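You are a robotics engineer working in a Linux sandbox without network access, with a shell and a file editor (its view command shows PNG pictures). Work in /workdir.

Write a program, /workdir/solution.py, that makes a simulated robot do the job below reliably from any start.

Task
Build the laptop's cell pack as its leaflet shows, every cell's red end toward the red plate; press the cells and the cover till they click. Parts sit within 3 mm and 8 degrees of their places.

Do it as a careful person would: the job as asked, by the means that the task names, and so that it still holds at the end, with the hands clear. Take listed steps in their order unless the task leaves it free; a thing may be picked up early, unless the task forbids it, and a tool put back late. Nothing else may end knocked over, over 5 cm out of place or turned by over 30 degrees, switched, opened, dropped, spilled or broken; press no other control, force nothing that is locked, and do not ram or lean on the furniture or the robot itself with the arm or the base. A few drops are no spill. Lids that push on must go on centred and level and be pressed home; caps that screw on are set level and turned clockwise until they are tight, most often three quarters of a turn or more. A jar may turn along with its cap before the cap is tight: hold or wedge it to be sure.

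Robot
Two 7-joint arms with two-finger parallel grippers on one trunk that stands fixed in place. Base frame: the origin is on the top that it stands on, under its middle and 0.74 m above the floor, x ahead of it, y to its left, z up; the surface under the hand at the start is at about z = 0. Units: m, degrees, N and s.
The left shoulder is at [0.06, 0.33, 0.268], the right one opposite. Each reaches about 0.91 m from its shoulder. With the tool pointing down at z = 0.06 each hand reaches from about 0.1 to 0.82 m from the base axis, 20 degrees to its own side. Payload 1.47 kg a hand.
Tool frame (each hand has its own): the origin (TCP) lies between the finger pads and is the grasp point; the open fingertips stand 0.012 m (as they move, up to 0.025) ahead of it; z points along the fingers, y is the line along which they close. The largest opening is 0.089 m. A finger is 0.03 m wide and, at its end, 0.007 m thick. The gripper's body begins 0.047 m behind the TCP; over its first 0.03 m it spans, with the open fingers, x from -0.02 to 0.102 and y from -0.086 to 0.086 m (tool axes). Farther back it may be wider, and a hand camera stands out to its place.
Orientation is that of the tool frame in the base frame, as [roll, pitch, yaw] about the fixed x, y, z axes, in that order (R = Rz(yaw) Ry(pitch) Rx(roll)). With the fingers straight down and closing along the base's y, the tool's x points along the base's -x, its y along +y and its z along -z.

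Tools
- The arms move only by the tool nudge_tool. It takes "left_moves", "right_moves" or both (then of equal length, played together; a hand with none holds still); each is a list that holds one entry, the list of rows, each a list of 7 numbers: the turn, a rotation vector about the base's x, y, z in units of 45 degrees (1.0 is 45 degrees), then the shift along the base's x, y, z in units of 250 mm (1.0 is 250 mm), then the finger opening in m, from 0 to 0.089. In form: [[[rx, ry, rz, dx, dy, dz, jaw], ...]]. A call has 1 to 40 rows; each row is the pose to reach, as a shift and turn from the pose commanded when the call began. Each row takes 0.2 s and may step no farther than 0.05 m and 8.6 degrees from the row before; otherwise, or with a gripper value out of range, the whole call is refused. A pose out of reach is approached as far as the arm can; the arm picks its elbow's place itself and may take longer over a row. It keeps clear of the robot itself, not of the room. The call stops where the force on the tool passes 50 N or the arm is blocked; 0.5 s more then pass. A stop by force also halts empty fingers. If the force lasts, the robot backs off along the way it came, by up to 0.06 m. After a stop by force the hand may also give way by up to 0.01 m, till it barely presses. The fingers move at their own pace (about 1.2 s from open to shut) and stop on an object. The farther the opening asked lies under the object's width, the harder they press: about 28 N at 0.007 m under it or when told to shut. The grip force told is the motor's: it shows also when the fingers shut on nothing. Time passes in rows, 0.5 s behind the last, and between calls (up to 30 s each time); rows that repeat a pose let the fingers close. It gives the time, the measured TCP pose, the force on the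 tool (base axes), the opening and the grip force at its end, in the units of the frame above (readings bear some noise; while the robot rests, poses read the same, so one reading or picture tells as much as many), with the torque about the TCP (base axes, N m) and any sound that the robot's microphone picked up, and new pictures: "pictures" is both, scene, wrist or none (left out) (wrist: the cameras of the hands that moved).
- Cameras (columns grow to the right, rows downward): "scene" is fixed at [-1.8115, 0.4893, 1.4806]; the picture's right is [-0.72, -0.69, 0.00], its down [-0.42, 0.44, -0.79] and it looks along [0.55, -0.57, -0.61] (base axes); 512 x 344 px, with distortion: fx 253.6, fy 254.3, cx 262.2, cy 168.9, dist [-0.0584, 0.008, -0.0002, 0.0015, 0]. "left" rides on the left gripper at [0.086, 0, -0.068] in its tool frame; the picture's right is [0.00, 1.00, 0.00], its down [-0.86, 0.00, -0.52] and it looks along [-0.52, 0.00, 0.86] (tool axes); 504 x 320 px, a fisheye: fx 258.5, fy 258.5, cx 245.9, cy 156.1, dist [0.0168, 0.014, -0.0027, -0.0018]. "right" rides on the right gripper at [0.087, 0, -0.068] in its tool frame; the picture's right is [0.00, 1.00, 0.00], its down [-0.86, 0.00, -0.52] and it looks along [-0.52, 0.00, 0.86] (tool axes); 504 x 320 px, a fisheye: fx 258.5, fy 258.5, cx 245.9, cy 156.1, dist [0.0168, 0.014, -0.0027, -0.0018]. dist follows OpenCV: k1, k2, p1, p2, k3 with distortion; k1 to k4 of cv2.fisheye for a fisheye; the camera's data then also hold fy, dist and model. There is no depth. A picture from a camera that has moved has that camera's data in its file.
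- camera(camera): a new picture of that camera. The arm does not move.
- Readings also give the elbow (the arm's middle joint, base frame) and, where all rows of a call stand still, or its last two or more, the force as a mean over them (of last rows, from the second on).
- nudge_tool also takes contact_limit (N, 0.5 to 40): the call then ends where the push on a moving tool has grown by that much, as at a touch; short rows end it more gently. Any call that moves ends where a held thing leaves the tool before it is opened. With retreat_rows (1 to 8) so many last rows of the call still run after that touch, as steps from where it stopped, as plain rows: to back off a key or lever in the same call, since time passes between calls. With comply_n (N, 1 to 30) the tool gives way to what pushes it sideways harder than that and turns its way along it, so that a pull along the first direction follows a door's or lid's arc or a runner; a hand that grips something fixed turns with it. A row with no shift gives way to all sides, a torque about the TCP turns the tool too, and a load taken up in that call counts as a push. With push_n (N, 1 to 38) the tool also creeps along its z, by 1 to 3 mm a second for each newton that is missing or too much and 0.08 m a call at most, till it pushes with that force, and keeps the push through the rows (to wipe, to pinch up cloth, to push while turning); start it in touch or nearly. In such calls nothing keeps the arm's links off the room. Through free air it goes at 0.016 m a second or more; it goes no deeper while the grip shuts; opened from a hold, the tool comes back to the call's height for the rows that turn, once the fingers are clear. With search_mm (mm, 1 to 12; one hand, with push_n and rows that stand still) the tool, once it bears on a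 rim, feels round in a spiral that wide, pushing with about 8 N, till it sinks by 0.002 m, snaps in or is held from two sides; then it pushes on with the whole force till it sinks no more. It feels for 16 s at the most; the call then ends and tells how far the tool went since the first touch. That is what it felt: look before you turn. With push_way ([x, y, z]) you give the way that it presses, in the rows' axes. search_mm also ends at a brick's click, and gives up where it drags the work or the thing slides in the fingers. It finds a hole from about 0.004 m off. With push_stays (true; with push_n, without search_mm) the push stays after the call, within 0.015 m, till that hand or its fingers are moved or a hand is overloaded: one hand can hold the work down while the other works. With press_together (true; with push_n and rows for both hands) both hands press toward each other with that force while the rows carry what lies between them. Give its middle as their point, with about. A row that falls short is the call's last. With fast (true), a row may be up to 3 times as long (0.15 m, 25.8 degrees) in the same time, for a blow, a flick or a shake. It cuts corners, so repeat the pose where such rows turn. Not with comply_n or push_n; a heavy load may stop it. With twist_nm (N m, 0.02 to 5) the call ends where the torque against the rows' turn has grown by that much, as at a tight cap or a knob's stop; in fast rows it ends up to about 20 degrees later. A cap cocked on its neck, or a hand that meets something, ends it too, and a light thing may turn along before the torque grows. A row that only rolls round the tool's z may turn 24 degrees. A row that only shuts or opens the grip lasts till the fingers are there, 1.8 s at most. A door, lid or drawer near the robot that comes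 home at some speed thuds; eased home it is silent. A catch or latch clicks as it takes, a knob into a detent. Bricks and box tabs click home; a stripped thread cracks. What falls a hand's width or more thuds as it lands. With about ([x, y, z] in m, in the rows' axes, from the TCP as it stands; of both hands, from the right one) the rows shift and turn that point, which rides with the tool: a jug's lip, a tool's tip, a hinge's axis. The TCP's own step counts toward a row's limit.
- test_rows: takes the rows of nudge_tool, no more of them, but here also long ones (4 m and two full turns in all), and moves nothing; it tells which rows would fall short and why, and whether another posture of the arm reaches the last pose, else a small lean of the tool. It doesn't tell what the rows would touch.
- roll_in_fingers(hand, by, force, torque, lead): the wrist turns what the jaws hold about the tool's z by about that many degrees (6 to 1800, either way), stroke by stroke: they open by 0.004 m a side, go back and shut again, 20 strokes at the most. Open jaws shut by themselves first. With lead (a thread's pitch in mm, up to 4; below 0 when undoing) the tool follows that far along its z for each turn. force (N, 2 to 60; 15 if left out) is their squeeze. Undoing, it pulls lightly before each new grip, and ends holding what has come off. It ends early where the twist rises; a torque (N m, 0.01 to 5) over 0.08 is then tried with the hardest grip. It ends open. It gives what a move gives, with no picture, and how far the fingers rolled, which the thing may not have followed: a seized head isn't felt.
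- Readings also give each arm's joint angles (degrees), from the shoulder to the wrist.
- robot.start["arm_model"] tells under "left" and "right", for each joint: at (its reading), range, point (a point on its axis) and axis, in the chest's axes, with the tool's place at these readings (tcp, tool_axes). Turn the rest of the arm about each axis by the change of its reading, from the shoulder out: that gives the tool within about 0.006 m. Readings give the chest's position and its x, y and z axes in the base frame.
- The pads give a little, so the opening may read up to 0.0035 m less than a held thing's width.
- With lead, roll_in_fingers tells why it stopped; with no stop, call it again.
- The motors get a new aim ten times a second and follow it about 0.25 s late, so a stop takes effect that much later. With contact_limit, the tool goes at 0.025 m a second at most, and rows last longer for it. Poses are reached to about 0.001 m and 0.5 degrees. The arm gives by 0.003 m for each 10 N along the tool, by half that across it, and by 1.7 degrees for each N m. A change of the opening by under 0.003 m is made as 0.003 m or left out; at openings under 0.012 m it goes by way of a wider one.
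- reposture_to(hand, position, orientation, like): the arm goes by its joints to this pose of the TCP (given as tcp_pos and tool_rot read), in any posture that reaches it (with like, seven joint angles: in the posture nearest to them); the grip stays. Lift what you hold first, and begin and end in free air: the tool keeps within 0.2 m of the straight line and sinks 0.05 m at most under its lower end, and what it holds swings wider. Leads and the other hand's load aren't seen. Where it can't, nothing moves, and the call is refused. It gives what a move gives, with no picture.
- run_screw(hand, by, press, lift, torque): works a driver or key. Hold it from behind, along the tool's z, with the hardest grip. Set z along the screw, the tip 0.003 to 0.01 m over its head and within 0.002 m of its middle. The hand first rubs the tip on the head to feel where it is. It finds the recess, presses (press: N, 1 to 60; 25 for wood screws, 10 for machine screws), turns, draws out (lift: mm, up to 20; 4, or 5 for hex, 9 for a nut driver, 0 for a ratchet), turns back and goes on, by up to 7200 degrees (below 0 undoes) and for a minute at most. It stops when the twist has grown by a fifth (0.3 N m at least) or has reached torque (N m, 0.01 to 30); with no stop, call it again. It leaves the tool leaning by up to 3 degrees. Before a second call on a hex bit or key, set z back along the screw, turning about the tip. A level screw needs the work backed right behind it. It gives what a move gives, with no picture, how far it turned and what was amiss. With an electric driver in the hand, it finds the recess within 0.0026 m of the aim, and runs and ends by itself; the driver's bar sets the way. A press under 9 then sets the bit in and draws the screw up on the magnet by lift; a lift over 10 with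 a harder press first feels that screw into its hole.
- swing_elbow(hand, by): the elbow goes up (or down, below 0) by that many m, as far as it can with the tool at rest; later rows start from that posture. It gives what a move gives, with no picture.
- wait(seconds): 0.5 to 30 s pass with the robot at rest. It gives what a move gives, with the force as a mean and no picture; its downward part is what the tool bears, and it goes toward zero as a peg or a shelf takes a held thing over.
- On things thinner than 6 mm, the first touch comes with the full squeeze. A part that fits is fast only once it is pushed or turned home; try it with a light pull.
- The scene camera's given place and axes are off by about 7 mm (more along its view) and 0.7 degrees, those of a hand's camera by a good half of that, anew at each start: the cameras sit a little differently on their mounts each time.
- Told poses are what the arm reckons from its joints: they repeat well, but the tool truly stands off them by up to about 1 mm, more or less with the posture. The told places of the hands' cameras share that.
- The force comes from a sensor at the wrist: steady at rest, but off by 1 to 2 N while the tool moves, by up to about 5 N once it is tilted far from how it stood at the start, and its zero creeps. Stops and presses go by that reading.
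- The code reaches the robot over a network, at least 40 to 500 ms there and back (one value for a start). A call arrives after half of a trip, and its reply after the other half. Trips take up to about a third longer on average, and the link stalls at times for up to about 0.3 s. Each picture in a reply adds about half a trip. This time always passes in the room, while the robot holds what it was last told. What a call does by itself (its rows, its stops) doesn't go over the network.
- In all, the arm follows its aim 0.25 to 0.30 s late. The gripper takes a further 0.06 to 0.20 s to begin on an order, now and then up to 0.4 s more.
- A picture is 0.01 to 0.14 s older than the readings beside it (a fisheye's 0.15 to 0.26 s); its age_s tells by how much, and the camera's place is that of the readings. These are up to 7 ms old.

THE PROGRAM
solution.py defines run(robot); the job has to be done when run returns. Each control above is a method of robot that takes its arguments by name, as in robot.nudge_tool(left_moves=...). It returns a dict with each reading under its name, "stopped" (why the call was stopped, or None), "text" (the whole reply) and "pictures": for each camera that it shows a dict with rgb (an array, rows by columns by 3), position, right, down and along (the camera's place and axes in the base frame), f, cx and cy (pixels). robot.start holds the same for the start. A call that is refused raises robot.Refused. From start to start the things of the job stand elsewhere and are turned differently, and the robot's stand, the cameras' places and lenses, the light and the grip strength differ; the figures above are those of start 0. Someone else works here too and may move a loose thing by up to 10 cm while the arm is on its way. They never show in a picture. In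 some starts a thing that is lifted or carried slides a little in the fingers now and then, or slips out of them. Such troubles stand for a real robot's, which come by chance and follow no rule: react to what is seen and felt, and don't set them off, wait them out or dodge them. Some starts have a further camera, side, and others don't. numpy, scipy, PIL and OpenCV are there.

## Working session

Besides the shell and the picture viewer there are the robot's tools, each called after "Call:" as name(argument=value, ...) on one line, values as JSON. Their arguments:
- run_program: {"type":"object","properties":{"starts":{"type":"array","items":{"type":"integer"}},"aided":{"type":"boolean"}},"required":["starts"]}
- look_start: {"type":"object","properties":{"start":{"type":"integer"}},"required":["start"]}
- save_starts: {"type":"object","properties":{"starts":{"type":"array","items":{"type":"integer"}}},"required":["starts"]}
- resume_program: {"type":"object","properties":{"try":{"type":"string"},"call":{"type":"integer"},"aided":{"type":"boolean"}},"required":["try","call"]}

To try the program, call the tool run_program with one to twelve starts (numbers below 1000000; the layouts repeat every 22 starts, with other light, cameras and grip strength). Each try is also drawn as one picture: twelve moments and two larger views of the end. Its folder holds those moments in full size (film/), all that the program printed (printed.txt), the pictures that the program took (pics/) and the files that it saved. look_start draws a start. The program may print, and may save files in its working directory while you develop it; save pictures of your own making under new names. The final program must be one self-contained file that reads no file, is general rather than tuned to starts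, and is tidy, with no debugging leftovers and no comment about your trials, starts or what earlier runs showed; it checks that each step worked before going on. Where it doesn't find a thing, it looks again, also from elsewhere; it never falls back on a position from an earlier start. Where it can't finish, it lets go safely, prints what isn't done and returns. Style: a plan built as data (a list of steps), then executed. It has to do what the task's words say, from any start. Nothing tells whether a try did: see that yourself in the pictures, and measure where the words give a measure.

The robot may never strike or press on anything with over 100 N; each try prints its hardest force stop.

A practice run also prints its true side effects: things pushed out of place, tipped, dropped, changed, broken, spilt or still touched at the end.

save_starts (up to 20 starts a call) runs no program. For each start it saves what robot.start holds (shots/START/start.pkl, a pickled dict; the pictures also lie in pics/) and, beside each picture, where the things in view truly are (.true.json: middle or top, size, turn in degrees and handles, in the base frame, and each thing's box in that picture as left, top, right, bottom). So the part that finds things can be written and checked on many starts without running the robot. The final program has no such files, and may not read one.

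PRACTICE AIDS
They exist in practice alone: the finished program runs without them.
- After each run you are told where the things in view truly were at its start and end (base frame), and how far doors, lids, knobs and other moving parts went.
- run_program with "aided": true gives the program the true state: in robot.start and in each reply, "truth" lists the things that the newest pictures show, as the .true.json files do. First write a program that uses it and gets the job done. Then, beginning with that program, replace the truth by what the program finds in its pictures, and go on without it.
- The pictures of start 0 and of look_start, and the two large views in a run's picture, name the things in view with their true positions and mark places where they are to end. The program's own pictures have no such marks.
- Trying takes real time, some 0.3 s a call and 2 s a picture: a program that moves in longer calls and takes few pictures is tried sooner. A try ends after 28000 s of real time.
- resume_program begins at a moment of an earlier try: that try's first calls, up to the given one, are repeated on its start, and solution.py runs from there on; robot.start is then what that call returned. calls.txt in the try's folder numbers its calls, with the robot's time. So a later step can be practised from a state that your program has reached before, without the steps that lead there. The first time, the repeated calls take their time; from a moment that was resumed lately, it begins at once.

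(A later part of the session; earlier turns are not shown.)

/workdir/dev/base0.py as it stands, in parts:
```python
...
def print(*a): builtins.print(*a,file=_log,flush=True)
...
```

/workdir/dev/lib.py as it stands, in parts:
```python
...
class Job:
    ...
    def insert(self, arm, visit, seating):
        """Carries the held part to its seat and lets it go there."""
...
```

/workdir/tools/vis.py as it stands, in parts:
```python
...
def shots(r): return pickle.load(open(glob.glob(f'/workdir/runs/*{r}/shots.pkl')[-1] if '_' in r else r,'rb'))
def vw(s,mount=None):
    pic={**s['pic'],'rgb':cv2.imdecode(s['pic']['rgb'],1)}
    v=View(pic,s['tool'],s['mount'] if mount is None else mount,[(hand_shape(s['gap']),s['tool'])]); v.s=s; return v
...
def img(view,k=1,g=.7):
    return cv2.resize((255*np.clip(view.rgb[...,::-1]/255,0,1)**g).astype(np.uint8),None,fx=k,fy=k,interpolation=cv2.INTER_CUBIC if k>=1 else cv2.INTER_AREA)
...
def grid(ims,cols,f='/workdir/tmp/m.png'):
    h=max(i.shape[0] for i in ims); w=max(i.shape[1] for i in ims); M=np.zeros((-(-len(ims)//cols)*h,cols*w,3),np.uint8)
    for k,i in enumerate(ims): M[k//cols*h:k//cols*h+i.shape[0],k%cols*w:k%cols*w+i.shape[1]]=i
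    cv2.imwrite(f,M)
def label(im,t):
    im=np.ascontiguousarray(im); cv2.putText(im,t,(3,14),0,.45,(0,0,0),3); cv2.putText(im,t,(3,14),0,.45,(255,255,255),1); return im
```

View /workdir/runs/054_start72/film.png

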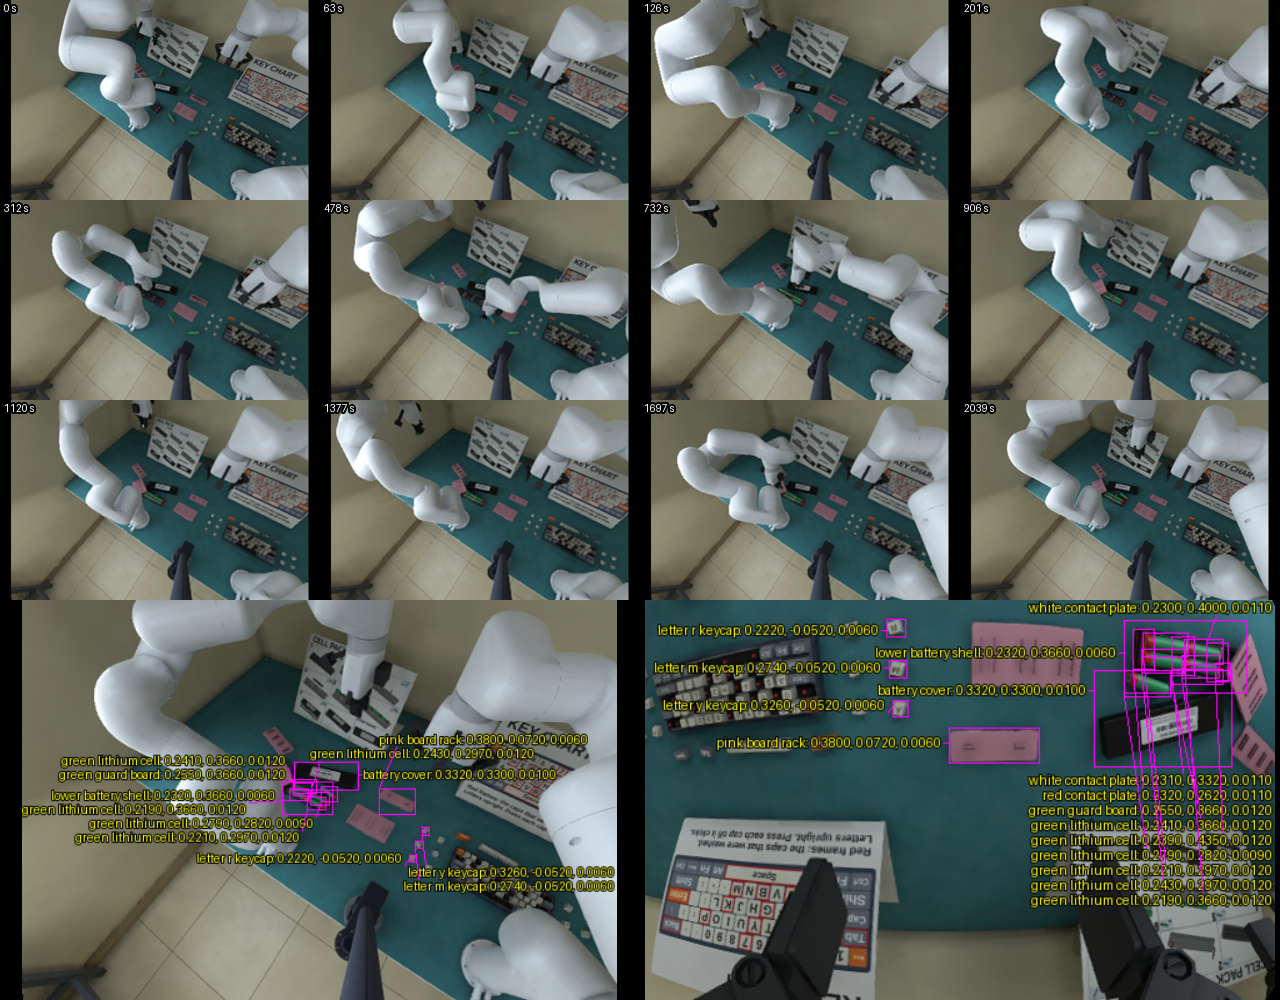

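```bash
cd /workdir; sed -n 603,760p runs/054_start72/log.txt | cut -c1-190
```

```text
== STEP cell 6 cpu 99
 take cell (135.6 525.1 9.2|-25.9) left grasp (-7.5 0.0 20.7|-0.0) lean 20 0 open 36 cost 2.7 2.3 ['1.3']
  #415 t757 rep r J[ 58  20  -3  66  -9  93 -12] off 5 -> [411.8 112.5 384.9] g0.0 F[-0.5  0.7  0. ]  
  #416 t759 rep r J[ 46 -23 -20  92  -8 110 -14] off 2 -> [ 368.9 -247.4  499.3] g0.0 F[-0.6  0.8  0.1]  
  #417 t761 rep l J[-17 -51 -53 130 -33  91 -42] off 1 -> [ 59.1 656.2 271.6] g0.0 F[ 0.5 -0.2  0.8]  
  #418 t762 rep l J[-36 -66 -66 170 -42  66 -79] off 1 -> [129.6 527.4  99.1] g0.0 F[ 0.1 -0.4  0.6]  
  #419 t765 nud l d[0. 0. 0.] r0.0 n1 -> [129.2 528.4  99.9] g35.9 F[0.2 0.1 0.4]  
  #420 t766 nud l d[0. 0. 0.] r0.0 n1 PIC93 -> [129.2 528.4  99.9] g35.9 F[0.1 0.1 0.4]  
   track cell True (138.5 526.2 10.7|-25.8) p4.1 ERR[-0.3 -0.1 -3.3|0.2] tilt1 0.85 0.98 0.98 0.98
  #421 t767 nud l d[  4.22   0.66 -35.97] r4.2 n4 PIC94 -> [133.2 528.9  64.4] g35.9 F[0.4 0.  0.8]  
   track cell True (138.4 526.3 9.7|-25.7) p5.0 ERR[-0.3 0.0 -4.3|0.3] tilt1 0.82 0.91 0.91 0.91
  #422 t768 nud l d[  0.17   0.02 -12.86] r0.8 n1 -> [132.6 529.2  50.9] g35.9 F[-0.1 -0.1  0.8]  
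  #423 t771 nud l d[  0.   0. -20.] r0.0 n7 lim4 -> [133.  529.3  32.5] g35.9 F[ 0.7 -0.3  1.4]  STOP stopped in row 7 (left hand): the force on the tool changed by as much as was asked; the
  #424 t772 nud l d[0. 0. 0.] r0.0 n1 -> [132.7 529.5  33.1] g19.5 F[-1.2 -1.6  4.3]  
  #425 t774 nud l d[-0.3  0.2 15.6] r0.1 n4 -> [132.4 529.1  47.7] g19.5 F[ 0.6  0.2 -0.9]  
  #426 t775 nud l d[ 0.58 -0.72 52.87] r0.3 n2 -> [133.4 528.  100.8] g19.5 F[ 0.3  0.4 -0.9]  
 insert
  #427 t776 rep l J[   0  -59  -56  166  -29   73 -107] off 0 -> [213.2 442.3 119.5] g19.5 F[ 0.3 -0.2 -0.8]  
  #428 t777 nud l d[0. 0. 0.] r0.0 n1 PIC95 -> [213.  442.7 119.4] g19.5 F[ 0.2  0.  -0.8]  
   hold cell  [-0.0 0.0 0.0|p-0.0 y0.0] 0.77 0.83
   track shell True (229.7 365.5 0.0|-87.9) p-0.0 ERR[-0.5 -0.3 0.0|0.1] tilt0 0.57 0.58 0.39
  #429 t780 nud l d[  0.89  -0.14 -35.  ] r0.5 n4 PIC96 -> [213.6 442.7  85. ] g19.5 F[ 0.2 -0.2 -0.8]  
   hold cell  [-0.0 -0.0 0.0|p-0.0 y-0.0] 0.73 0.84
   track shell False (229.7 365.5 0.0|-87.9) p-0.0 ERR[-0.5 -0.3 0.0|0.1] tilt0 0.49 0.45 0.36
 recover
 search
  #430 t783 rep l J[  0 -53 -35 162 -20  71 -55] off 1 -> [253.5 437.2 168.4] g19.5 F[ 0.5  0.2 -0.7]  
  #431 t785 rep l J[  1 -54  -8 156  -6  78  -1] off 1 -> [279.8 366.8 240.1] g19.5 F[ 0.4 -0.4 -0.9]  
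  #432 t786 nud l d[0. 0. 0.] r0.0 n1 PIC97 -> [279.7 367.1 239.9] g19.5 F[ 0.5 -0.3 -0.9]  
   register shell [] 
  #433 t790 rep l J[  36  -50  -17  136  -13   93 -156] off 1 -> [299.6 300.  340.3] g19.5 F[ 0.6 -0.2 -0.6]  
  #434 t791 nud l d[0. 0. 0.] r0.0 n1 PIC98 -> [299.5 300.  340.2] g19.5 F[ 0.5 -0.2 -0.7]  
   register shell [] 
  #435 t796 rep l J[ 27 -48 -12 136  -9  91  18] off 2 -> [299.7 300.5 340.1] g19.5 F[ 0.5 -0.3 -0.9]  
  #436 t796 nud l d[0. 0. 0.] r0.0 n1 PIC99 -> [299.7 300.5 340.2] g19.5 F[ 0.6 -0.3 -0.9]  
   register shell [] 
  #437 t799 rep l J[-21 -52 -19 136 -15  94  56] off 0 -> [199.  520.1 340.3] g19.5 F[ 0.5 -0.1 -0.9]  
  #438 t800 nud l d[0. 0. 0.] r0.0 n1 PIC100 -> [199.4 519.9 340.3] g19.5 F[ 0.5 -0.2 -0.9]  
   register shell [] 
  #439 t803 rep l J[-16 -32 -19 126 -10  85 -32] off 1 -> [300.2 550.2 339.8] g19.5 F[ 0.4 -0.2 -0.4] thud 
  #440 t804 nud l d[0. 0. 0.] r0.0 n1 PIC101 -> [299.9 550.3 340.1] g19.5 F[ 0.5 -0.2 -0.6]  
   register shell [] 
  #441 t808 rep l J[-17 -32 -19 126 -10  85 111] off 37 -> [300.  550.  340.9] g8.0 F[0.5 0.  0.6] thud STOP stopped (left hand): the held thing left the tool; the commanded pose is now the 
!! STOP 441 stopped (left hand): the held thing left the tool; the commanded pose is now the measured one
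!! TROUBLE in travel : the left arm was stopped on its way: stopped (left hand): the held thing left the tool; the commanded pose is now the measured one
   register shell [] 
  #442 t810 rep l J[  8 -41  -4 132  -1  88  46] off 1 -> [329.3 311.7 351.5] g8.0 F[ 0.5 -0.3  0.8]  
  #443 t812 rep l J[ 36 -50  10 138   7  92 -18] off 0 -> [199.9 149.9 339.5] g8.0 F[0.7 0.  0.7]  
  #444 t813 nud l d[0. 0. 0.] r0.0 n1 PIC102 -> [200.  149.8 340.5] g8.0 F[ 0.5 -0.5  0.6]  
   register shell [] 
  #445 t816 rep l J[ 28 -12 -21 110  -5  81   8] off 0 -> [479.5 299.7 339.9] g8.0 F[ 0.5 -0.7  0.9]  
  #446 t818 nud l d[0. 0. 0.] r0.0 n1 PIC103 -> [479.7 300.1 340. ] g8.0 F[ 0.5 -0.2  0.4]  
   register shell [] 
  #447 t820 rep l J[ 49 -25 -46 104 -20  87   4] off 4 -> [471.9 424.5 408.4] g8.0 F[0.1 0.  0.4]  
  #448 t821 rep l J[ 75 -38 -76  97 -36  93   0] off 2 -> [479.6 550.  339.6] g8.0 F[ 0.5 -0.1  0.6]  
  #449 t822 nud l d[0. 0. 0.] r0.0 n1 PIC104 -> [479.9 550.1 339.9] g8.0 F[ 0.6 -0.4  0.6]  
   register shell [] 
  #450 t825 rep r J[ 54 -11   1 110   0  80  56] off 4 -> [300.2  20.4 339.8] g0.0 F[-0.4  0.8  0.3]  
  #451 t827 nud r d[0. 0. 0.] r0.0 n1 -> [300.3  20.2 339.8] g88.8 F[-0.3  0.7  0.2]  
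  #452 t828 nud r d[0. 0. 0.] r0.0 n1 PIC105 -> [300.3  20.2 339.8] g88.8 F[-0.3  0.8  0.3]  
   register shell [] 
  #453 t833 rep r J[  60  -10   -4  110    0   81 -124] off 1 -> [299.7  20.4 339.8] g88.8 F[-0.4  0.7  0.2]  
  #454 t834 nud r d[0. 0. 0.] r0.0 n1 PIC106 -> [299.8  20.3 339.7] g88.8 F[-0.4  0.6  0.1]  
   register shell ['(227.9 365.0 0.0|-87.3)'] 
!! TROUBLE in line_up : the shell is not where it was
  #455 t836 nud l d[0. 0. 0.] r0.0 n1 -> [479.9 550.1 339.8] g8.0 F[ 0.6 -0.6  0.8]  
  #456 t838 nud l d[0. 0. 0.] r0.0 n1 -> [479.9 550.1 339.8] g22.9 F[ 0.7 -0.4  0.8]  
 recover
 search
  #457 t839 rep l J[ 73 -40 -82 112 -40  78   3] off 1 -> [480.4 550.2 239.8] g22.9 F[ 0.3 -0.6  0.7]  
  #458 t841 nud l d[0. 0. 0.] r0.0 n1 -> [480.4 550.1 239.7] g88.8 F[ 0.4 -0.4  0.7]  
  #459 t842 nud l d[0. 0. 0.] r0.0 n1 PIC107 -> [480.4 550.1 239.7] g88.8 F[ 0.4 -0.6  0.8]  
   register cell ['(218.0 295.4 11.6|-87.3)', '(233.7 434.3 11.6|-87.3)', '(214.8 364.4 11.6|-87.3)', '(237.0 365.4 11.6|-87.3)', '(240.2 296.5 11.6|-87.3)', '(484.5 582.6 9.2|-171.1)'] 
== STEP cell 6 cpu 109
 take cell (484.5 582.6 9.2|-171.1) left grasp (0.0 0.0 20.5|-0.0) lean -0 0 open 36 cost 0.0 1.1 ['4.1']
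  #460 t845 rep l J[ 40  -8 -62 116  -8  62  71] off 4 -> [495.1 527.8 263.5] g88.8 F[0.4 0.  0.6]  
  #461 t847 rep l J[ 15  21 -48 121  22  47 142] off 0 -> [484.  582.9  99.7] g88.8 F[ 0.1 -0.8  0.6]  
  #462 t849 nud l d[0. 0. 0.] r0.0 n1 -> [484.2 582.8  99.8] g35.7 F[ 0.4 -0.5  0.7]  
  #463 t850 nud l d[0. 0. 0.] r0.0 n1 PIC108 -> [484.3 582.8  99.8] g35.7 F[ 0.5 -0.3  0.6]  
   track cell True (484.8 582.5 9.2|-170.9) p-0.0 ERR[0.3 0.5 0.2|0.1] tilt165 1.00 1.00 1.00 1.00
  #464 t851 nud l d[  0.3   -0.09 -38.  ] r0.2 n4 PIC109 -> [484.9 582.5  61.4] g35.7 F[ 0.6 -0.5  0.8]  
   track cell True (484.7 582.4 9.2|-170.9) p-0.0 ERR[0.4 0.5 0.2|0.1] tilt165 0.99 1.00 1.00 1.00
  #465 t852 nud l d[ -0.08  -0.08 -12.  ] r0.0 n1 -> [484.9 582.7  49.5] g35.7 F[ 0.7 -0.4  0.8]  
  #466 t854 nud l d[  0.   0. -20.] r0.0 n7 lim4 -> [484.9 582.9  29.6] g35.7 F[ 0.7 -0.3  1. ]  
  #467 t856 nud l d[0. 0. 0.] r0.0 n1 -> [484.7 582.8  29.3] g18.5 F[ 0.5 -0.2  0.9]  
  #468 t857 nud l d[-0.04  0.38 14.6 ] r0.2 n3 -> [484.  582.4  44.2] g18.5 F[ 0.6 -0.4  0.5]  
  #469 t858 nud l d[ 0.04 -0.38 55.4 ] r0.2 n2 -> [484.3 582.1  99.5] g18.5 F[ 0.5 -0.4  0. ]  
 insert
  #470 t860 rep l J[ 22   4 -48 130  50  20 138] off 3 -> [558.8 570.3 202.8] g18.5 F[0.2 0.  0.2]  
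  #471 t862 rep l J[ 36 -15 -56 141  76  -8 135] off 2 -> [507.1 589.9 237. ] g18.5 F[0.2 0.1 0.1]  
#472 reposture_to REFUSED it found no way there; nothing moved [ 44. -32. -57. 150. 104. -35. 130.]
  #473 t863 rep l J[ 37 -22 -54 145  91 -20 132] off 3 -> [449.8 582.6 208.2] g18.5 F[0.3 0.1 0.1]  
  #474 t864 rep l J[ 41 -30 -55 150 106 -32 129] off 3 -> [379.7 551.1 165.9] g18.5 F[0.2 0.  0.1]  
  #475 t866 rep l J[ 49 -46 -58 159 135 -59 121] off 4 -> [211.5 433.3 116.3] g18.5 F[0.9 0.  0.6]  
  #476 t866 nud l d[0. 0. 0.] r0.0 n1 PIC110 -> [211.5 433.6 116.3] g18.5 F[ 0.5 -0.3  0.5]  
   hold cell  [0.0 0.0 0.0|p-0.0 y-0.0] 0.91 0.91
   track shell True (229.9 364.3 0.0|-87.8) p-0.0 ERR[0.7 -0.1 0.0|0.2] tilt0 0.53 0.42 0.37
  #477 t869 nud l d[  2.58  -0.59 -35.  ] r0.4 n4 PIC111 -> [213.6 432.9  81. ] g18.5 F[ 0.5 -0.3  0.5]  
   hold cell  [0.0 0.0 0.0|p-0.0 y-0.0] 0.96 0.96
   track shell True (230.1 364.0 0.0|-87.8) p-0.0 ERR[1.0 0.0 0.0|0.2] tilt0 0.64
   book cell ERR[0.1 0.6 -0.1|0.3] tilt166
  #478 t871 nud l d[  0.15  -0.24 -28.85] r0.0 n4 -> [214.5 433.   57. ] g18.5 F[-3.2 -0.2 18.7]  
!! TROUBLE in move : the left hand falls short
  #479 t872 nud l d[0. 0. 0.] r0.0 n1 -> [215. 433.  57.] g18.5 F[-2.4 -0.3 18.6]  
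  #480 t873 nud l d[ 0.  0. 43.] r0.0 n2 -> [213.6 432.2  95.6] g18.5 F[ 0.7 -0.4  0.7]  
!! TROUBLE in move : the left hand falls short
  #481 t874 nud l d[0. 0. 0.] r0.0 n1 -> [213.8 432.3  95.5] g18.5 F[ 0.6 -0.3  0.7]  
== STEP cell 6 cpu 112
 lay_down
  #482 t877 rep l J[ 40 -24 -57 149 108 -27 125] off 3 -> [380.1 552.9 146.6] g18.5 F[ 0.1 -0.2  0.5]  
#483 reposture_to REFUSED it found no way there; nothing moved [ 34. -10. -55. 140.  78.  -3. 132.]
  #484 t878 rep l J[ 36 -16 -55 145  93 -14 128] off 1 -> [448.1 584.3 184.9] g18.5 F[-0.3  0.1  0.4]  
  #485 t879 rep l J[ 31 -10 -53 140  79  -2 132] off 3 -> [502.4 590.4 211.8] g18.5 F[ 0.2  0.2 -0.3]  
  #486 t881 rep l J[ 19   6 -46 131  49  22 138] off 5 -> [549.  571.6 182. ] g18.5 F[0.1 0.  0.4]  
  #487 t882 rep l J[ 17  22 -50 120  23  48 142] off 1 -> [484.3 582.4  99.4] g18.5 F[ 0.5 -0.4  0.3]  
  #488 t883 nud l d[  0.   0. -45.] r0.0 n2 -> [485.2 582.4  53.8] g18.5 F[ 0.9 -0.3  0.4]  
  #489 t886 nud l d[  0.   0. -27.] r0.0 n9 lim3 -> [485.3 582.3  29.2] g18.5 F[ 1.  -0.2  0.8]  STOP stopped in row 9 (left hand): the force on the tool changed by as much as was asked; the
  #490 t887 nud l d[0. 0. 0.] r0.0 n1 -> [485.2 582.3  29.1] g22.9 F[ 0.6 -0.4  0.8]  
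  #491 t889 nud l d[ 0.  0. 20.] r0.0 n4 -> [484.5 582.6  49.1] g22.9 F[ 0.5 -0.6  0.9]  
  #492 t890 nud l d[-0.44  0.12 50.1 ] r0.1 n2 -> [483.9 582.   99.6] g22.9 F[ 0.5 -0.7  0.9]  
== STEP cell 6 cpu 113
 take cell (485.3 582.3 9.1|-170.8) left grasp (20.0 -0.0 20.5|-0.0) lean -0 0 open 36 cost 1.7 0.2 ['4.8']
  #493 t892 rep l J[ 17  18 -50 125  19  45 144] off 0 -> [466.  578.8  99.2] g22.9 F[ 0.4 -0.4  0.9]  
  #494 t893 nud l d[0. 0. 0.] r0.0 n1 -> [465.9 579.   99.2] g35.9 F[ 0.5 -0.4  1.1]  
  #495 t894 nud l d[0. 0. 0.] r0.0 n1 PIC112 -> [465.9 579.   99.2] g35.9 F[ 0.5 -0.5  1.1]  
   track cell True (485.1 583.0 9.2|-170.7) p-0.0 ERR[0.9 -0.1 0.2|0.3] tilt171 1.00 1.00 1.00 1.00
  #496 t896 nud l d[ -0.16   0.66 -37.9 ] r0.1 n4 PIC113 -> [465.  579.8  61.5] g35.9 F[ 0.3 -0.2  0.9]  
   track cell True (485.2 583.1 9.2|-170.7) p-0.0 ERR[0.8 -0.3 0.2|0.3] tilt171 0.99 0.99 0.99 0.99
  #497 t897 nud l d[  0.07   0.14 -12.  ] r0.0 n1 -> [465.1 580.5  50.3] g35.9 F[ 0.6 -0.2  1. ]  
  #498 t899 nud l d[  0.   0. -20.] r0.0 n7 lim4 -> [465.1 579.8  29.4] g35.9 F[ 0.7 -0.4  1.1]  
  #499 t900 nud l d[0. 0. 0.] r0.0 n1 -> [465.1 579.8  29.5] g18.1 F[ 0.5 -0.4  1. ]  
  #500 t902 nud l d[-0.35 -0.1  14.8 ] r0.2 n3 -> [464.8 579.7  44.4] g18.1 F[ 0.6 -0.5  0.3]  
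  #501 t903 nud l d[ 0.35  0.1  55.2 ] r0.2 n2 -> [465.1 579.8  99.7] g18.1 F[ 0.5 -0.8  0.1]  
 insert
  #502 t904 rep l J[ 24   1 -49 134  48  18 140] off 3 -> [548.1 551.8 192.8] g18.1 F[0.2 0.1 0.3]  
#503 reposture_to REFUSED it found no way there; nothing moved [ 37. -16. -54. 143.  76.  -8. 137.]
  #504 t906 rep l J[ 26  -7 -47 138  63   5 138] off 4 -> [541.  555.3 223.8] g18.1 F[0.3 0.3 0.3]  
  #505 t907 rep l J[ 37 -16 -54 143  77  -8 137] off 1 -> [508.4 558.3 224.1] g18.1 F[ 0.7 -0.4  0.1]  
#506 reposture_to REFUSED it found no way there; nothing moved [ 47. -33. -55. 152. 105. -35. 134.]
  #507 t908 rep l J[ 39 -23 -52 147  93 -20 134] off 3 -> [455.9 547.8 199. ] g18.1 F[ 0.  -0.2  0.1]  
  #508 t910 rep l J[ 44 -31 -53 151 108 -32 131] off 3 -> [387.8 516.2 160.7] g18.1 F[0.3 0.  0.3]  
  #509 t911 rep l J[ 54 -46 -56 160 136 -59 127] off 5 -> [214.8 412.5 116.1] g18.1 F[ 0.5 -0.3  0.5]  
  #510 t912 nud l d[0. 0. 0.] r0.0 n1 PIC114 -> [214.9 412.5 116. ] g18.1 F[ 0.4 -0.2  0.5]  
   hold cell CHANGED [2.1 0.0 -0.8|p-3.2 y0.0] 0.39 0.93
   track shell True (230.4 365.2 0.0|-87.7) p-0.0 ERR[-0.2 0.4 0.0|0.3] tilt0 0.63
  #511 t914 nud l d[  0.24   2.16 -34.29] r3.2 n4 PIC115 -> [215.2 414.3  81.9] g18.1 F[ 0.6 -0.4  0.5]  
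   hold cell  [0.0 0.0 0.0|p0.0 y0.0] 0.95 0.95
   track shell True (230.2 364.3 0.0|-87.8) p-0.0 ERR[0.7 0.2 0.0|0.2] tilt0 0.59 0.51 0.39
   book cell ERR[-0.7 -0.5 -1.1|0.0] tilt172
  #512 t917 nud l d[ -0.15  -0.88 -29.65] r0.0 n4 -> [214.7 413.9  55.6] g18.1 F[-2.2 -1.3 12.4]  
  #513 t918 nud l d[ 0.    0.   -8.04] r0.2 n6 lim2 -> [214.9 414.   55.9] g18.1 F[ 0.5 -0.6  4.3]  STOP stopped in row 2 (left hand): the force on the tool changed by as much as was asked; 
  #514 t919 nud l d[ 0.    0.   25.96] r0.0 n2 -> [214.9 413.6  81.6] g18.1 F[ 0.3 -0.6  0.6]  
  #515 t920 nud l d[0. 0. 0.] r0.0 n1 PIC116 -> [214.9 413.6  81.5] g18.1 F[ 0.3 -0.5  0.3]  
   hold cell  [0.0 -0.0 0.0|p-0.0 y-0.0] 0.98 0.98
   track shell True (230.5 364.8 0.0|-87.8) p-0.0 ERR[0.2 0.5 0.0|0.2] tilt0 0.64
   book cell ERR[-1.0 0.2 -1.5|0.1] tilt173
  #516 t922 nud l d[  0.63  -1.13 -29.65] r0.2 n4 -> [215.4 412.9  55.3] g18.1 F[-1.7  0.3 12.3]  
  #517 t922 nud l d[ 0.    0.   -7.74] r0.2 n6 lim2 -> [215.5 412.9  55.9] g18.1 F[0.6 0.2 2.5]  STOP stopped in row 2 (left hand): the force on the tool changed by as much as was asked; the
```

```bash
cd /workdir; cat src/g_motion.py
```

```text
# ---------------------------------------------------------------- moving the arms

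CLUTTER = 0.03
HAND_BERTH = 0.013   # the robot does not let a hand come nearer to its posts
MAST = [(-0.03, 0, 0.9, 0.04), (0, 0, 0.08, 0.056)]
HEAD = (np.array([[0.0, 0.0, 0.85]]), np.array([0.1]))
GIVE = 0.3 * MM
JOINT_WEIGHTS = np.array([1.0, 1.0, 0.8, 0.8, 0.5, 0.5, 0.2])


def column(side):
    """The posts that an arm stands on: x, y, top and radius."""
    return [(*shoulder(side)[:2], 0.3, 0.068), (*shoulder(side)[:2], 0.076, 0.081)]


def awkwardness(side, joints):
    """A cost for a low elbow, a wrist that is bent backward and a wrung upper arm."""
    return (2 * ramp(links(side, joints)[0][:, 2, 2], 0.5, 0.2) + 2.5 * ramp(joints[:, 5], 0.4, 0)
            + 1.5 * ramp(abs(joints[:, 2]), 1.9, 2.7))


def span(kind, hold):
    """A held part's width between the fingers, in mm."""
    return kind.size[abs(hold[1, :3]).argmax()]


class Room:
    """The walls ahead and to the left, and the stands. Until these are seen, the far half of the table is taken."""

    def __init__(self):
        self.walls = np.array([0.7, 0.5])
        self.stands = None

    def gaps(self, middles, radii):
        gaps = [(self.walls - middles[..., :2]).min(-1) - 0.02]
        if self.stands is None:
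            gaps.append(np.maximum(0.38 - middles[..., 0], middles[..., 2] - 0.275))
        gaps += [STAND.hull.gaps(carried(inverse(place), middles)) - 0.006 for place in self.stands or ()]
        return np.min(gaps, 0) - radii

    def find_walls(self, views):
        """The table stands in a corner: the walls are where it ends."""
        points, maps, _ = overhead(views, 0.0, 2.2)
        table = cv2.morphologyEx(np.uint8(maps['table'] > 0.7), cv2.MORPH_OPEN, np.ones((11, 11), np.uint8)) > 0
        if table.any():
            self.walls = np.maximum(self.walls, np.quantile(points[table][:, :2], 0.998, axis=0) - 0.01)

    def find_stands(self, views):
        """Finds the stands, and notes in the pictures what they hide."""
        found = []
        for view in views:
            del view.covers[1:]
        for _, place in spot(views, STAND, 0.25, 2.0):
            if all(distance(place, other) > 0.39 for other in found) and place[0, 3] > 0.3:
                found.append(place)
        self.stands = max(found, self.stands or [], key=len)
        for view in views:
            view.covers += [(STAND.shape, place) for place in self.stands]


@dataclass
class Visit:
    """A pose of one arm's tool, and the postures on its way straight up from there."""
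    arm: 'Arm'
    tool: np.ndarray
    rise: float
    way: np.ndarray
    gap: float
    load: tuple
    cost: float

    @property
    def hover(self):
        return raised(self.tool, self.rise)

    def balls(self):
        middles, radii = arm_balls(self.arm.side, self.way[[0, -1]], self.gap, self.load)
        return middles.reshape(-1, 3), np.tile(radii, 2)


class Body:
    """The robot, with its latest readings."""

    def __init__(self, robot):
        self.robot, self.reply, self.room = robot, robot.start, Room()
        self.clicks = 0
        self.leeway = 0.0   # how much closer than otherwise the arms may come to things
        self.random = np.random.default_rng(0)
        self.arms = [Arm(self, side) for side in SIDES]

    def call(self, control, **arguments):
        try:
            self.reply = getattr(self.robot, control)(**arguments)
        except self.robot.Refused as refusal:
            raise Trouble(f'{control} was refused: {refusal}') from refusal
        self.clicks += any(sound in str(self.reply.get('heard')) for sound in ('snap', 'click'))
        return self.reply['stopped']


class Arm:
    def __init__(self, body, side):
        self.body, self.side = body, side
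        self.mount = CAMERA_MOUNT.copy()
        self.aim, self.jaw = self.tool, FULL_GAP
        self.held, self.hold = None, None
        self.shunned, self.barred = [], []   # postures and tool poses that have failed

    def reading(self, name):
        return np.array(self.body.reply[f'{self.side}_{name}'])

    @property
    def tool(self):
        return pose(*self.reading('tcp_pos'), *self.reading('tool_rot')[::-1])

    @property
    def joints(self):
        return np.radians(self.reading('joint angles'))

    @property
    def gap(self):
        return float(self.reading('finger_gap'))

    @property
    def other(self):
        return next(arm for arm in self.body.arms if arm is not self)

    @property
    def load(self):
        return self.held.kind.balls(self.hold) if self.held else ()

    def balls(self):
        return arm_balls(self.side, self.joints, self.gap, self.load)

    def grips(self, kind, hold):
        width = span(kind, hold) * MM
        return abs(self.gap - width) < min(3 * MM, 0.6 * width)

    @property
    def holds(self):
        return self.grips(self.held.kind, self.hold)

    def clearances(self, joints, gap, load, other=None, low=False):
        """For each posture, the gaps to the room, the table and the robot. When low, the fingers may come down."""
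        middles, radii = arm_balls(self.side, joints, gap, load)
        fore, wrist = np.s_[FIRST_FOREARM_BALL:], np.s_[FIRST_WRIST_BALL:]
        padded = radii + HAND_BERTH * (np.arange(len(radii)) >= FIRST_HAND_BALL)
        gaps = [self.body.room.gaps(middles, radii), ball_gaps(middles, radii, *HEAD),
                *(post_gaps(middles, padded, post) for post in MAST + column(self.other.side)),
                (middles[..., 2] - radii - CLUTTER)[..., :len(ARM_BALLS) if low else None],
                *(post_gaps(middles[..., fore, :], padded[fore], post) for post in column(self.side)),
                ball_gaps(middles[..., wrist, :], radii[wrist],
                          middles[..., :FIRST_FOREARM_BALL, :], radii[:FIRST_FOREARM_BALL])]
        if other:
            gaps.append(ball_gaps(middles, radii, *other) - 0.01)
        return np.stack([each.min(-1) for each in gaps], -1) + self.body.leeway

    def visit(self, tool, rise=0.0, gap=FULL_GAP, load=(), start=None):
        """The best way for this arm to come down to a pose from so far above, or None if there is none."""
        if any(in_line(tool, barred) and tool[2, 3] < barred[2, 3] + 0.01 for barred in self.barred):
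            return None
        joints = postures(self.side, tool)
        joints = joints[limit_margin(joints) > 4]
        for shunned in self.shunned:
            joints = joints[abs(joints - shunned).max(1) > 0.25]
        if not len(joints):
            return None
        start = self.joints if start is None else start

        def costs(ways):
            room = self.clearances(ways, gap, load, low=True).min((1, 2))
            margin = limit_margin(ways).min(1)
            agility = np.linalg.svd(jacobian(self.side, ways), compute_uv=False)[..., -1].min(1)
            effort = np.linalg.norm((ways[:, -1] - start) * JOINT_WEIGHTS, axis=1)
            cost = (3 * ramp(room, 0.05, 0) ** 2 + 2 * ramp(margin, 20, 4) ** 2 + 2 * ramp(agility, 0.1, 0.02) ** 2
                    + awkwardness(self.side, ways[:, 0]) + 0.4 * effort)
            return np.where((room > 0) & (margin > 4) & (agility > 0.02), cost, np.inf)

        cost = costs(joints[:, None])
        best = np.argsort(cost)[:np.isfinite(cost).sum()]
        if not len(best):
            return None
        ways = follow(self.side, joints[np.r_[best[:6], best[6::4]]], np.array([0, 0, rise]))
        cost = costs(ways)
        return Visit(self, tool, rise, ways[cost.argmin()], gap, load, cost.min()) if np.isfinite(cost.min()) else None

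    def route(self, goal, other):
        """Postures that lead to the goal on straight lines of the joints, clear of everything."""
        start, gap, load = self.joints, self.gap, self.load
        at_ends = self.clearances(np.array([start, goal]), gap, load, other)

        def free(joints):
            from_ends = np.linalg.norm((joints[:, None] - [start, goal]) * JOINT_WEIGHTS, axis=-1)
            needed = np.minimum((at_ends + 0.03 * from_ends[..., None]).min(1), 0.02) - 0.004
            return (self.clearances(joints, gap, load, other) > needed).all(1) & (limit_margin(joints) > -1)

        random, nodes, tested = self.body.random, np.array([start, goal]), {}
        for spread in (0.0, 0.25, 0.5, 0.9):
            if spread:
                extra = start + random.uniform(0, 1, (300, 1)) * (goal - start)
                extra += random.normal(0, spread, extra.shape) * random.uniform(0.3, 1, (300, 1))
                nodes = np.vstack([nodes, extra[free(extra) & (limit_margin(extra) > 8)][:60]])
            lengths = np.linalg.norm((nodes[:, None] - nodes) * JOINT_WEIGHTS, axis=-1) + 0.1
            for _ in range(500):
                for edge in (edge for edge, passable in tested.items() if not passable):
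                    lengths[edge] = lengths[edge[::-1]] = 0
                before = dijkstra(lengths, indices=0, return_predecessors=True)[1]
                if before[1] < 0:
                    break
                path = [1]
                while path[0]:
                    path.insert(0, before[path[0]])
                for edge in zip(path, path[1:]):
                    if edge not in tested:
                        ends = nodes[list(edge)]
                        tested[edge] = free(np.linspace(*ends, 3 + int(abs(ends[1] - ends[0]).max() / 0.05))).all()
                    if not tested[edge]:
                        break
                else:
                    return list(nodes[path[1:]])
        self.shunned.append(goal)
        raise Trouble(f'the {self.side} arm finds no free way')

    def reposture(self, goal, tool):
        """Tells whether the robot found a way to the posture."""
        try:
            stopped = self.body.call('reposture_to', hand=self.side, position=tool[:3, 3].tolist(),
                                     orientation=Rotation.from_matrix(tool[:3, :3]).as_euler('xyz', True).tolist(),
                                     like=np.degrees(goal).tolist())
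        except Trouble:
            return False
        self.settle(tool)
        if stopped:
            raise Trouble(f'the {self.side} arm was stopped on its way: {stopped}')
        return True

    def swing(self, goal, tool=None):
        """Goes to a posture by the joints, in parts that the robot keeps to; tells whether it did."""
        track = links(self.side, np.linspace(self.joints, goal, 13))[0][:, 5]
        astray = np.linalg.norm(track - np.linspace(track[0], track[-1], 13), axis=1).max()
        stride = np.degrees(abs(goal - self.joints)[:6].max())
        short = stride < 50 and astray < 0.12 and track[:, 2].min() > track[[0, -1], 2].min() - 0.03
        tool = tool_pose(self.side, goal) if tool is None else tool
        if short and self.reposture(goal, tool):
            middles = arm_balls(self.side, np.array([goal, self.joints]))[0]
            return np.linalg.norm(middles[0] - middles[1], axis=1).max() < 0.045
        if stride > 14 or stride > 4 and distance(self.tool, tool) > 0.05:
            return self.swing((self.joints + goal) / 2) and self.swing(goal, tool)
        try:
            self.move(tool, 0.02)
        except Trouble:
            return False
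        return True

    def travel(self, goal, tool=None, tries=3):
        for _ in range(tries):
            *stops, _ = self.route(goal, self.other.balls())
            if all(self.swing(stop) for stop in stops) and self.swing(goal, tool):
                return
        self.shunned.append(goal)
        raise Trouble(f'the {self.side} arm does not get to its posture')

    def park(self, clear_of):
        """Gets out of the way of these balls, unless it is already."""
        def parked(room):
            gaps = ball_gaps(*self.balls(), *clear_of)
            return gaps.min() > 0.005 and gaps[SHOULDER_BALLS:].min() > room and self.tool[2, 3] > 0.2

        if parked(0.06):
            return
        spots = [pose(*shoulder(self.side)[:2], height, SIDES[self.side] * angle) @ pose(reach) @ DOWN
                 for angle, reach, height in product(range(-75, 136, 30), (0.2, 0.32), (0.34, 0.5))]
        joints = np.vstack([postures(self.side, spot)[::5] for spot in spots])
        joints[:, 6] = np.clip(self.joints[6], -2.6, 2.6)
        room = self.clearances(joints, self.gap, self.load, self.other.balls()).min(1)
        gaps = ball_gaps(*arm_balls(self.side, joints, self.gap, self.load), *clear_of)
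        cost = (np.linalg.norm((joints - self.joints) * JOINT_WEIGHTS, axis=1) + awkwardness(self.side, joints)
                + 10 * ramp(gaps.min(1), 0.04, 0) + 4 * ramp(gaps[:, FIRST_FOREARM_BALL:].min(1), 0.25, 0.05))
        cost[(limit_margin(joints) < 10) | (room < 0.02) | (gaps.min(1) < 0.01)] = np.inf
        for _ in range(4 if np.isfinite(cost).any() else 0):
            goal = joints[cost.argmin()]
            cost[abs(joints - goal).max(1) < 0.4] += 2
            with suppress(Trouble):
                self.travel(goal, tries=1)
            if parked(0.01):
                return
        raise Trouble(f'the {self.side} arm cannot make way')

    def go_above(self, visit, *later):
        """Goes to the top of a visit's way, the other arm making way for this visit and the later ones."""
        try:
            self.other.park([np.concatenate(each) for each in zip(*(each.balls() for each in (visit, *later)))])
        except Trouble:
            self.shunned.append(visit.way[0])
            raise
        self.travel(visit.way[-1], visit.hover)

    def settle(self, aim):
        """Keeps track of the pose that the arm is told to hold, which lies near the one that it reads."""
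        shift, turn = difference(self.tool, aim)
        self.aim = self.tool
        self.aim[:3, 3] += np.clip(shift, -0.7 * MM, 0.7 * MM)
        self.aim[:3, :3] = Rotation.from_rotvec(np.clip(turn, -0.005, 0.005)).as_matrix() @ self.aim[:3, :3]

    def rows(self, target, stride, rests=0):
        shift, turn = difference(self.aim, target)
        count = int(np.ceil(max(np.linalg.norm(shift) / stride, np.linalg.norm(turn) / 0.14, 0.1)))
        shares = np.r_[np.linspace(0, 1, min(count, 40 - rests) + 1)[1:], np.ones(rests)]
        rows = [[*(share * np.degrees(turn) / 45), *(share * shift / 0.25), self.jaw] for share in shares]
        return {f'{self.side}_moves': [np.array(rows).tolist()]}

    def move(self, target, stride=0.03, rests=0, **options):
        """Moves through free air on a straight line."""
        stopped = self.body.call('nudge_tool', **self.rows(target, stride, rests), **options)
        self.settle(target)
        if stopped:
            raise Trouble(f'the {self.side} hand was {stopped}')
        self.expect(target)

    def lift(self):
        if self.tool[2, 3] < 0.09:
            self.move(raised(self.aim, 0.1 - self.tool[2, 3]))

    def expect(self, target):
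        if distance(self.tool, target) > 3.5 * MM:
            self.barred.append(target)
            raise Trouble(f'the {self.side} hand falls short')

    def feel(self, target, force=3.0, stride=1.5 * MM):
        """Moves on a straight line till something is touched; tells whether that was so."""
        idle = self.reading('force')
        stopped = self.body.call('nudge_tool', **self.rows(target, stride), contact_limit=force)
        self.settle(self.tool if stopped else target)
        touched = bool(stopped) or np.linalg.norm(self.reading('force') - idle) > 0.6 * force
        if not touched:
            self.expect(target)
        return touched

    def wiggle(self):
        """Slides the held thing round in small circles under a light push, so that it drops over a rim."""
        count = np.arange(1, 25)
        size = np.minimum(0.3 + count / 20, 1) * (count < 24)
        rows = np.zeros((24, 7))
        rows[:, 2] = size * np.sin(1.25 * count) / 45
        rows[:, 3:5] = (size * [np.cos(count * np.pi / 4), np.sin(count * np.pi / 4)]).T * 2.2 * MM / 0.25
        rows[:, 6] = self.jaw
        self.body.call('nudge_tool', **{f'{self.side}_moves': [rows.tolist()]}, push_n=5)
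        self.aim = raised(self.tool, -GIVE * self.reading('force')[2])

    def push(self, depth, aside=(0.0, 0.0)):
        """Aims that much lower and aside, against whatever is there; tells whether the arm bore it."""
        target = pose(*aside, -depth) @ self.aim
        stopped = self.body.call('nudge_tool', **self.rows(target, 2 * MM, 2))
        self.aim = self.tool if stopped else target
        return not stopped

    def grip(self, opening):
        self.jaw = float(opening)
        if self.body.call('nudge_tool', **self.rows(self.aim, 1.0)):
            self.settle(self.tool)

    def view(self, picture):
        covers = [(hand_shape(self.gap), self.tool)] + [(STAND.shape, place) for place in self.body.room.stands or ()]
        load = [(self.held.kind.shape, self.tool @ self.hold)] if self.held else []
        return View(picture, self.tool, self.mount, covers, load)

    def look(self, target=None):
        """A picture of the hand's camera, after a move if there is a target."""
        self.move(self.aim if target is None else target, rests=0 if target is None else 2, pictures='wrist')
        return self.view(self.body.reply['pictures'][self.side])
```

```bash
cd /workdir; cat > tmp/b.py <<'E'
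import sys; sys.path.insert(0,'/workdir/tools')
from vis import *
S=shots('054_start72')
ims=[label(img(vw(S[n]),1)[::-1,::-1],str(n)) for n in (93,94,95,96,97,100,101,103,110)]
grid(ims,3)
for n in (0,1,2,3,93,94,95,96,97,100,101,103,110,len(S)-1):
    print(n,[(t['centre'],t['yaw'],t['tilt']) for t in S[n]['truth'] if 'rest' in t['name']])
E
python3 tmp/b.py
```

```text
0 []
1 []
2 []
3 []
93 [([0.161, 0.571, 0.004], -116.0, 0), ([0.258, 0.11, 0.004], -90.0, 0)]
94 [([0.161, 0.571, 0.004], -116.0, 0), ([0.258, 0.11, 0.004], -90.0, 0)]
95 [([0.264, 0.435, 0.091], -177.0, 5), ([0.258, 0.11, 0.004], -90.0, 0)]
96 [([0.264, 0.435, 0.056], -178.0, 5), ([0.258, 0.11, 0.004], -90.0, 0)]
97 [([0.278, 0.417, 0.209], -88.0, 15), ([0.258, 0.11, 0.004], -90.0, 0)]
100 [([0.15, 0.52, 0.31], 0.0, 15)]
101 [([0.299, 0.6, 0.307], -90.0, 19)]
103 [([0.241, 0.469, 0.024], 54.0, 15)]
110 [([0.241, 0.469, 0.024], 54.0, 15)]
284 []
```

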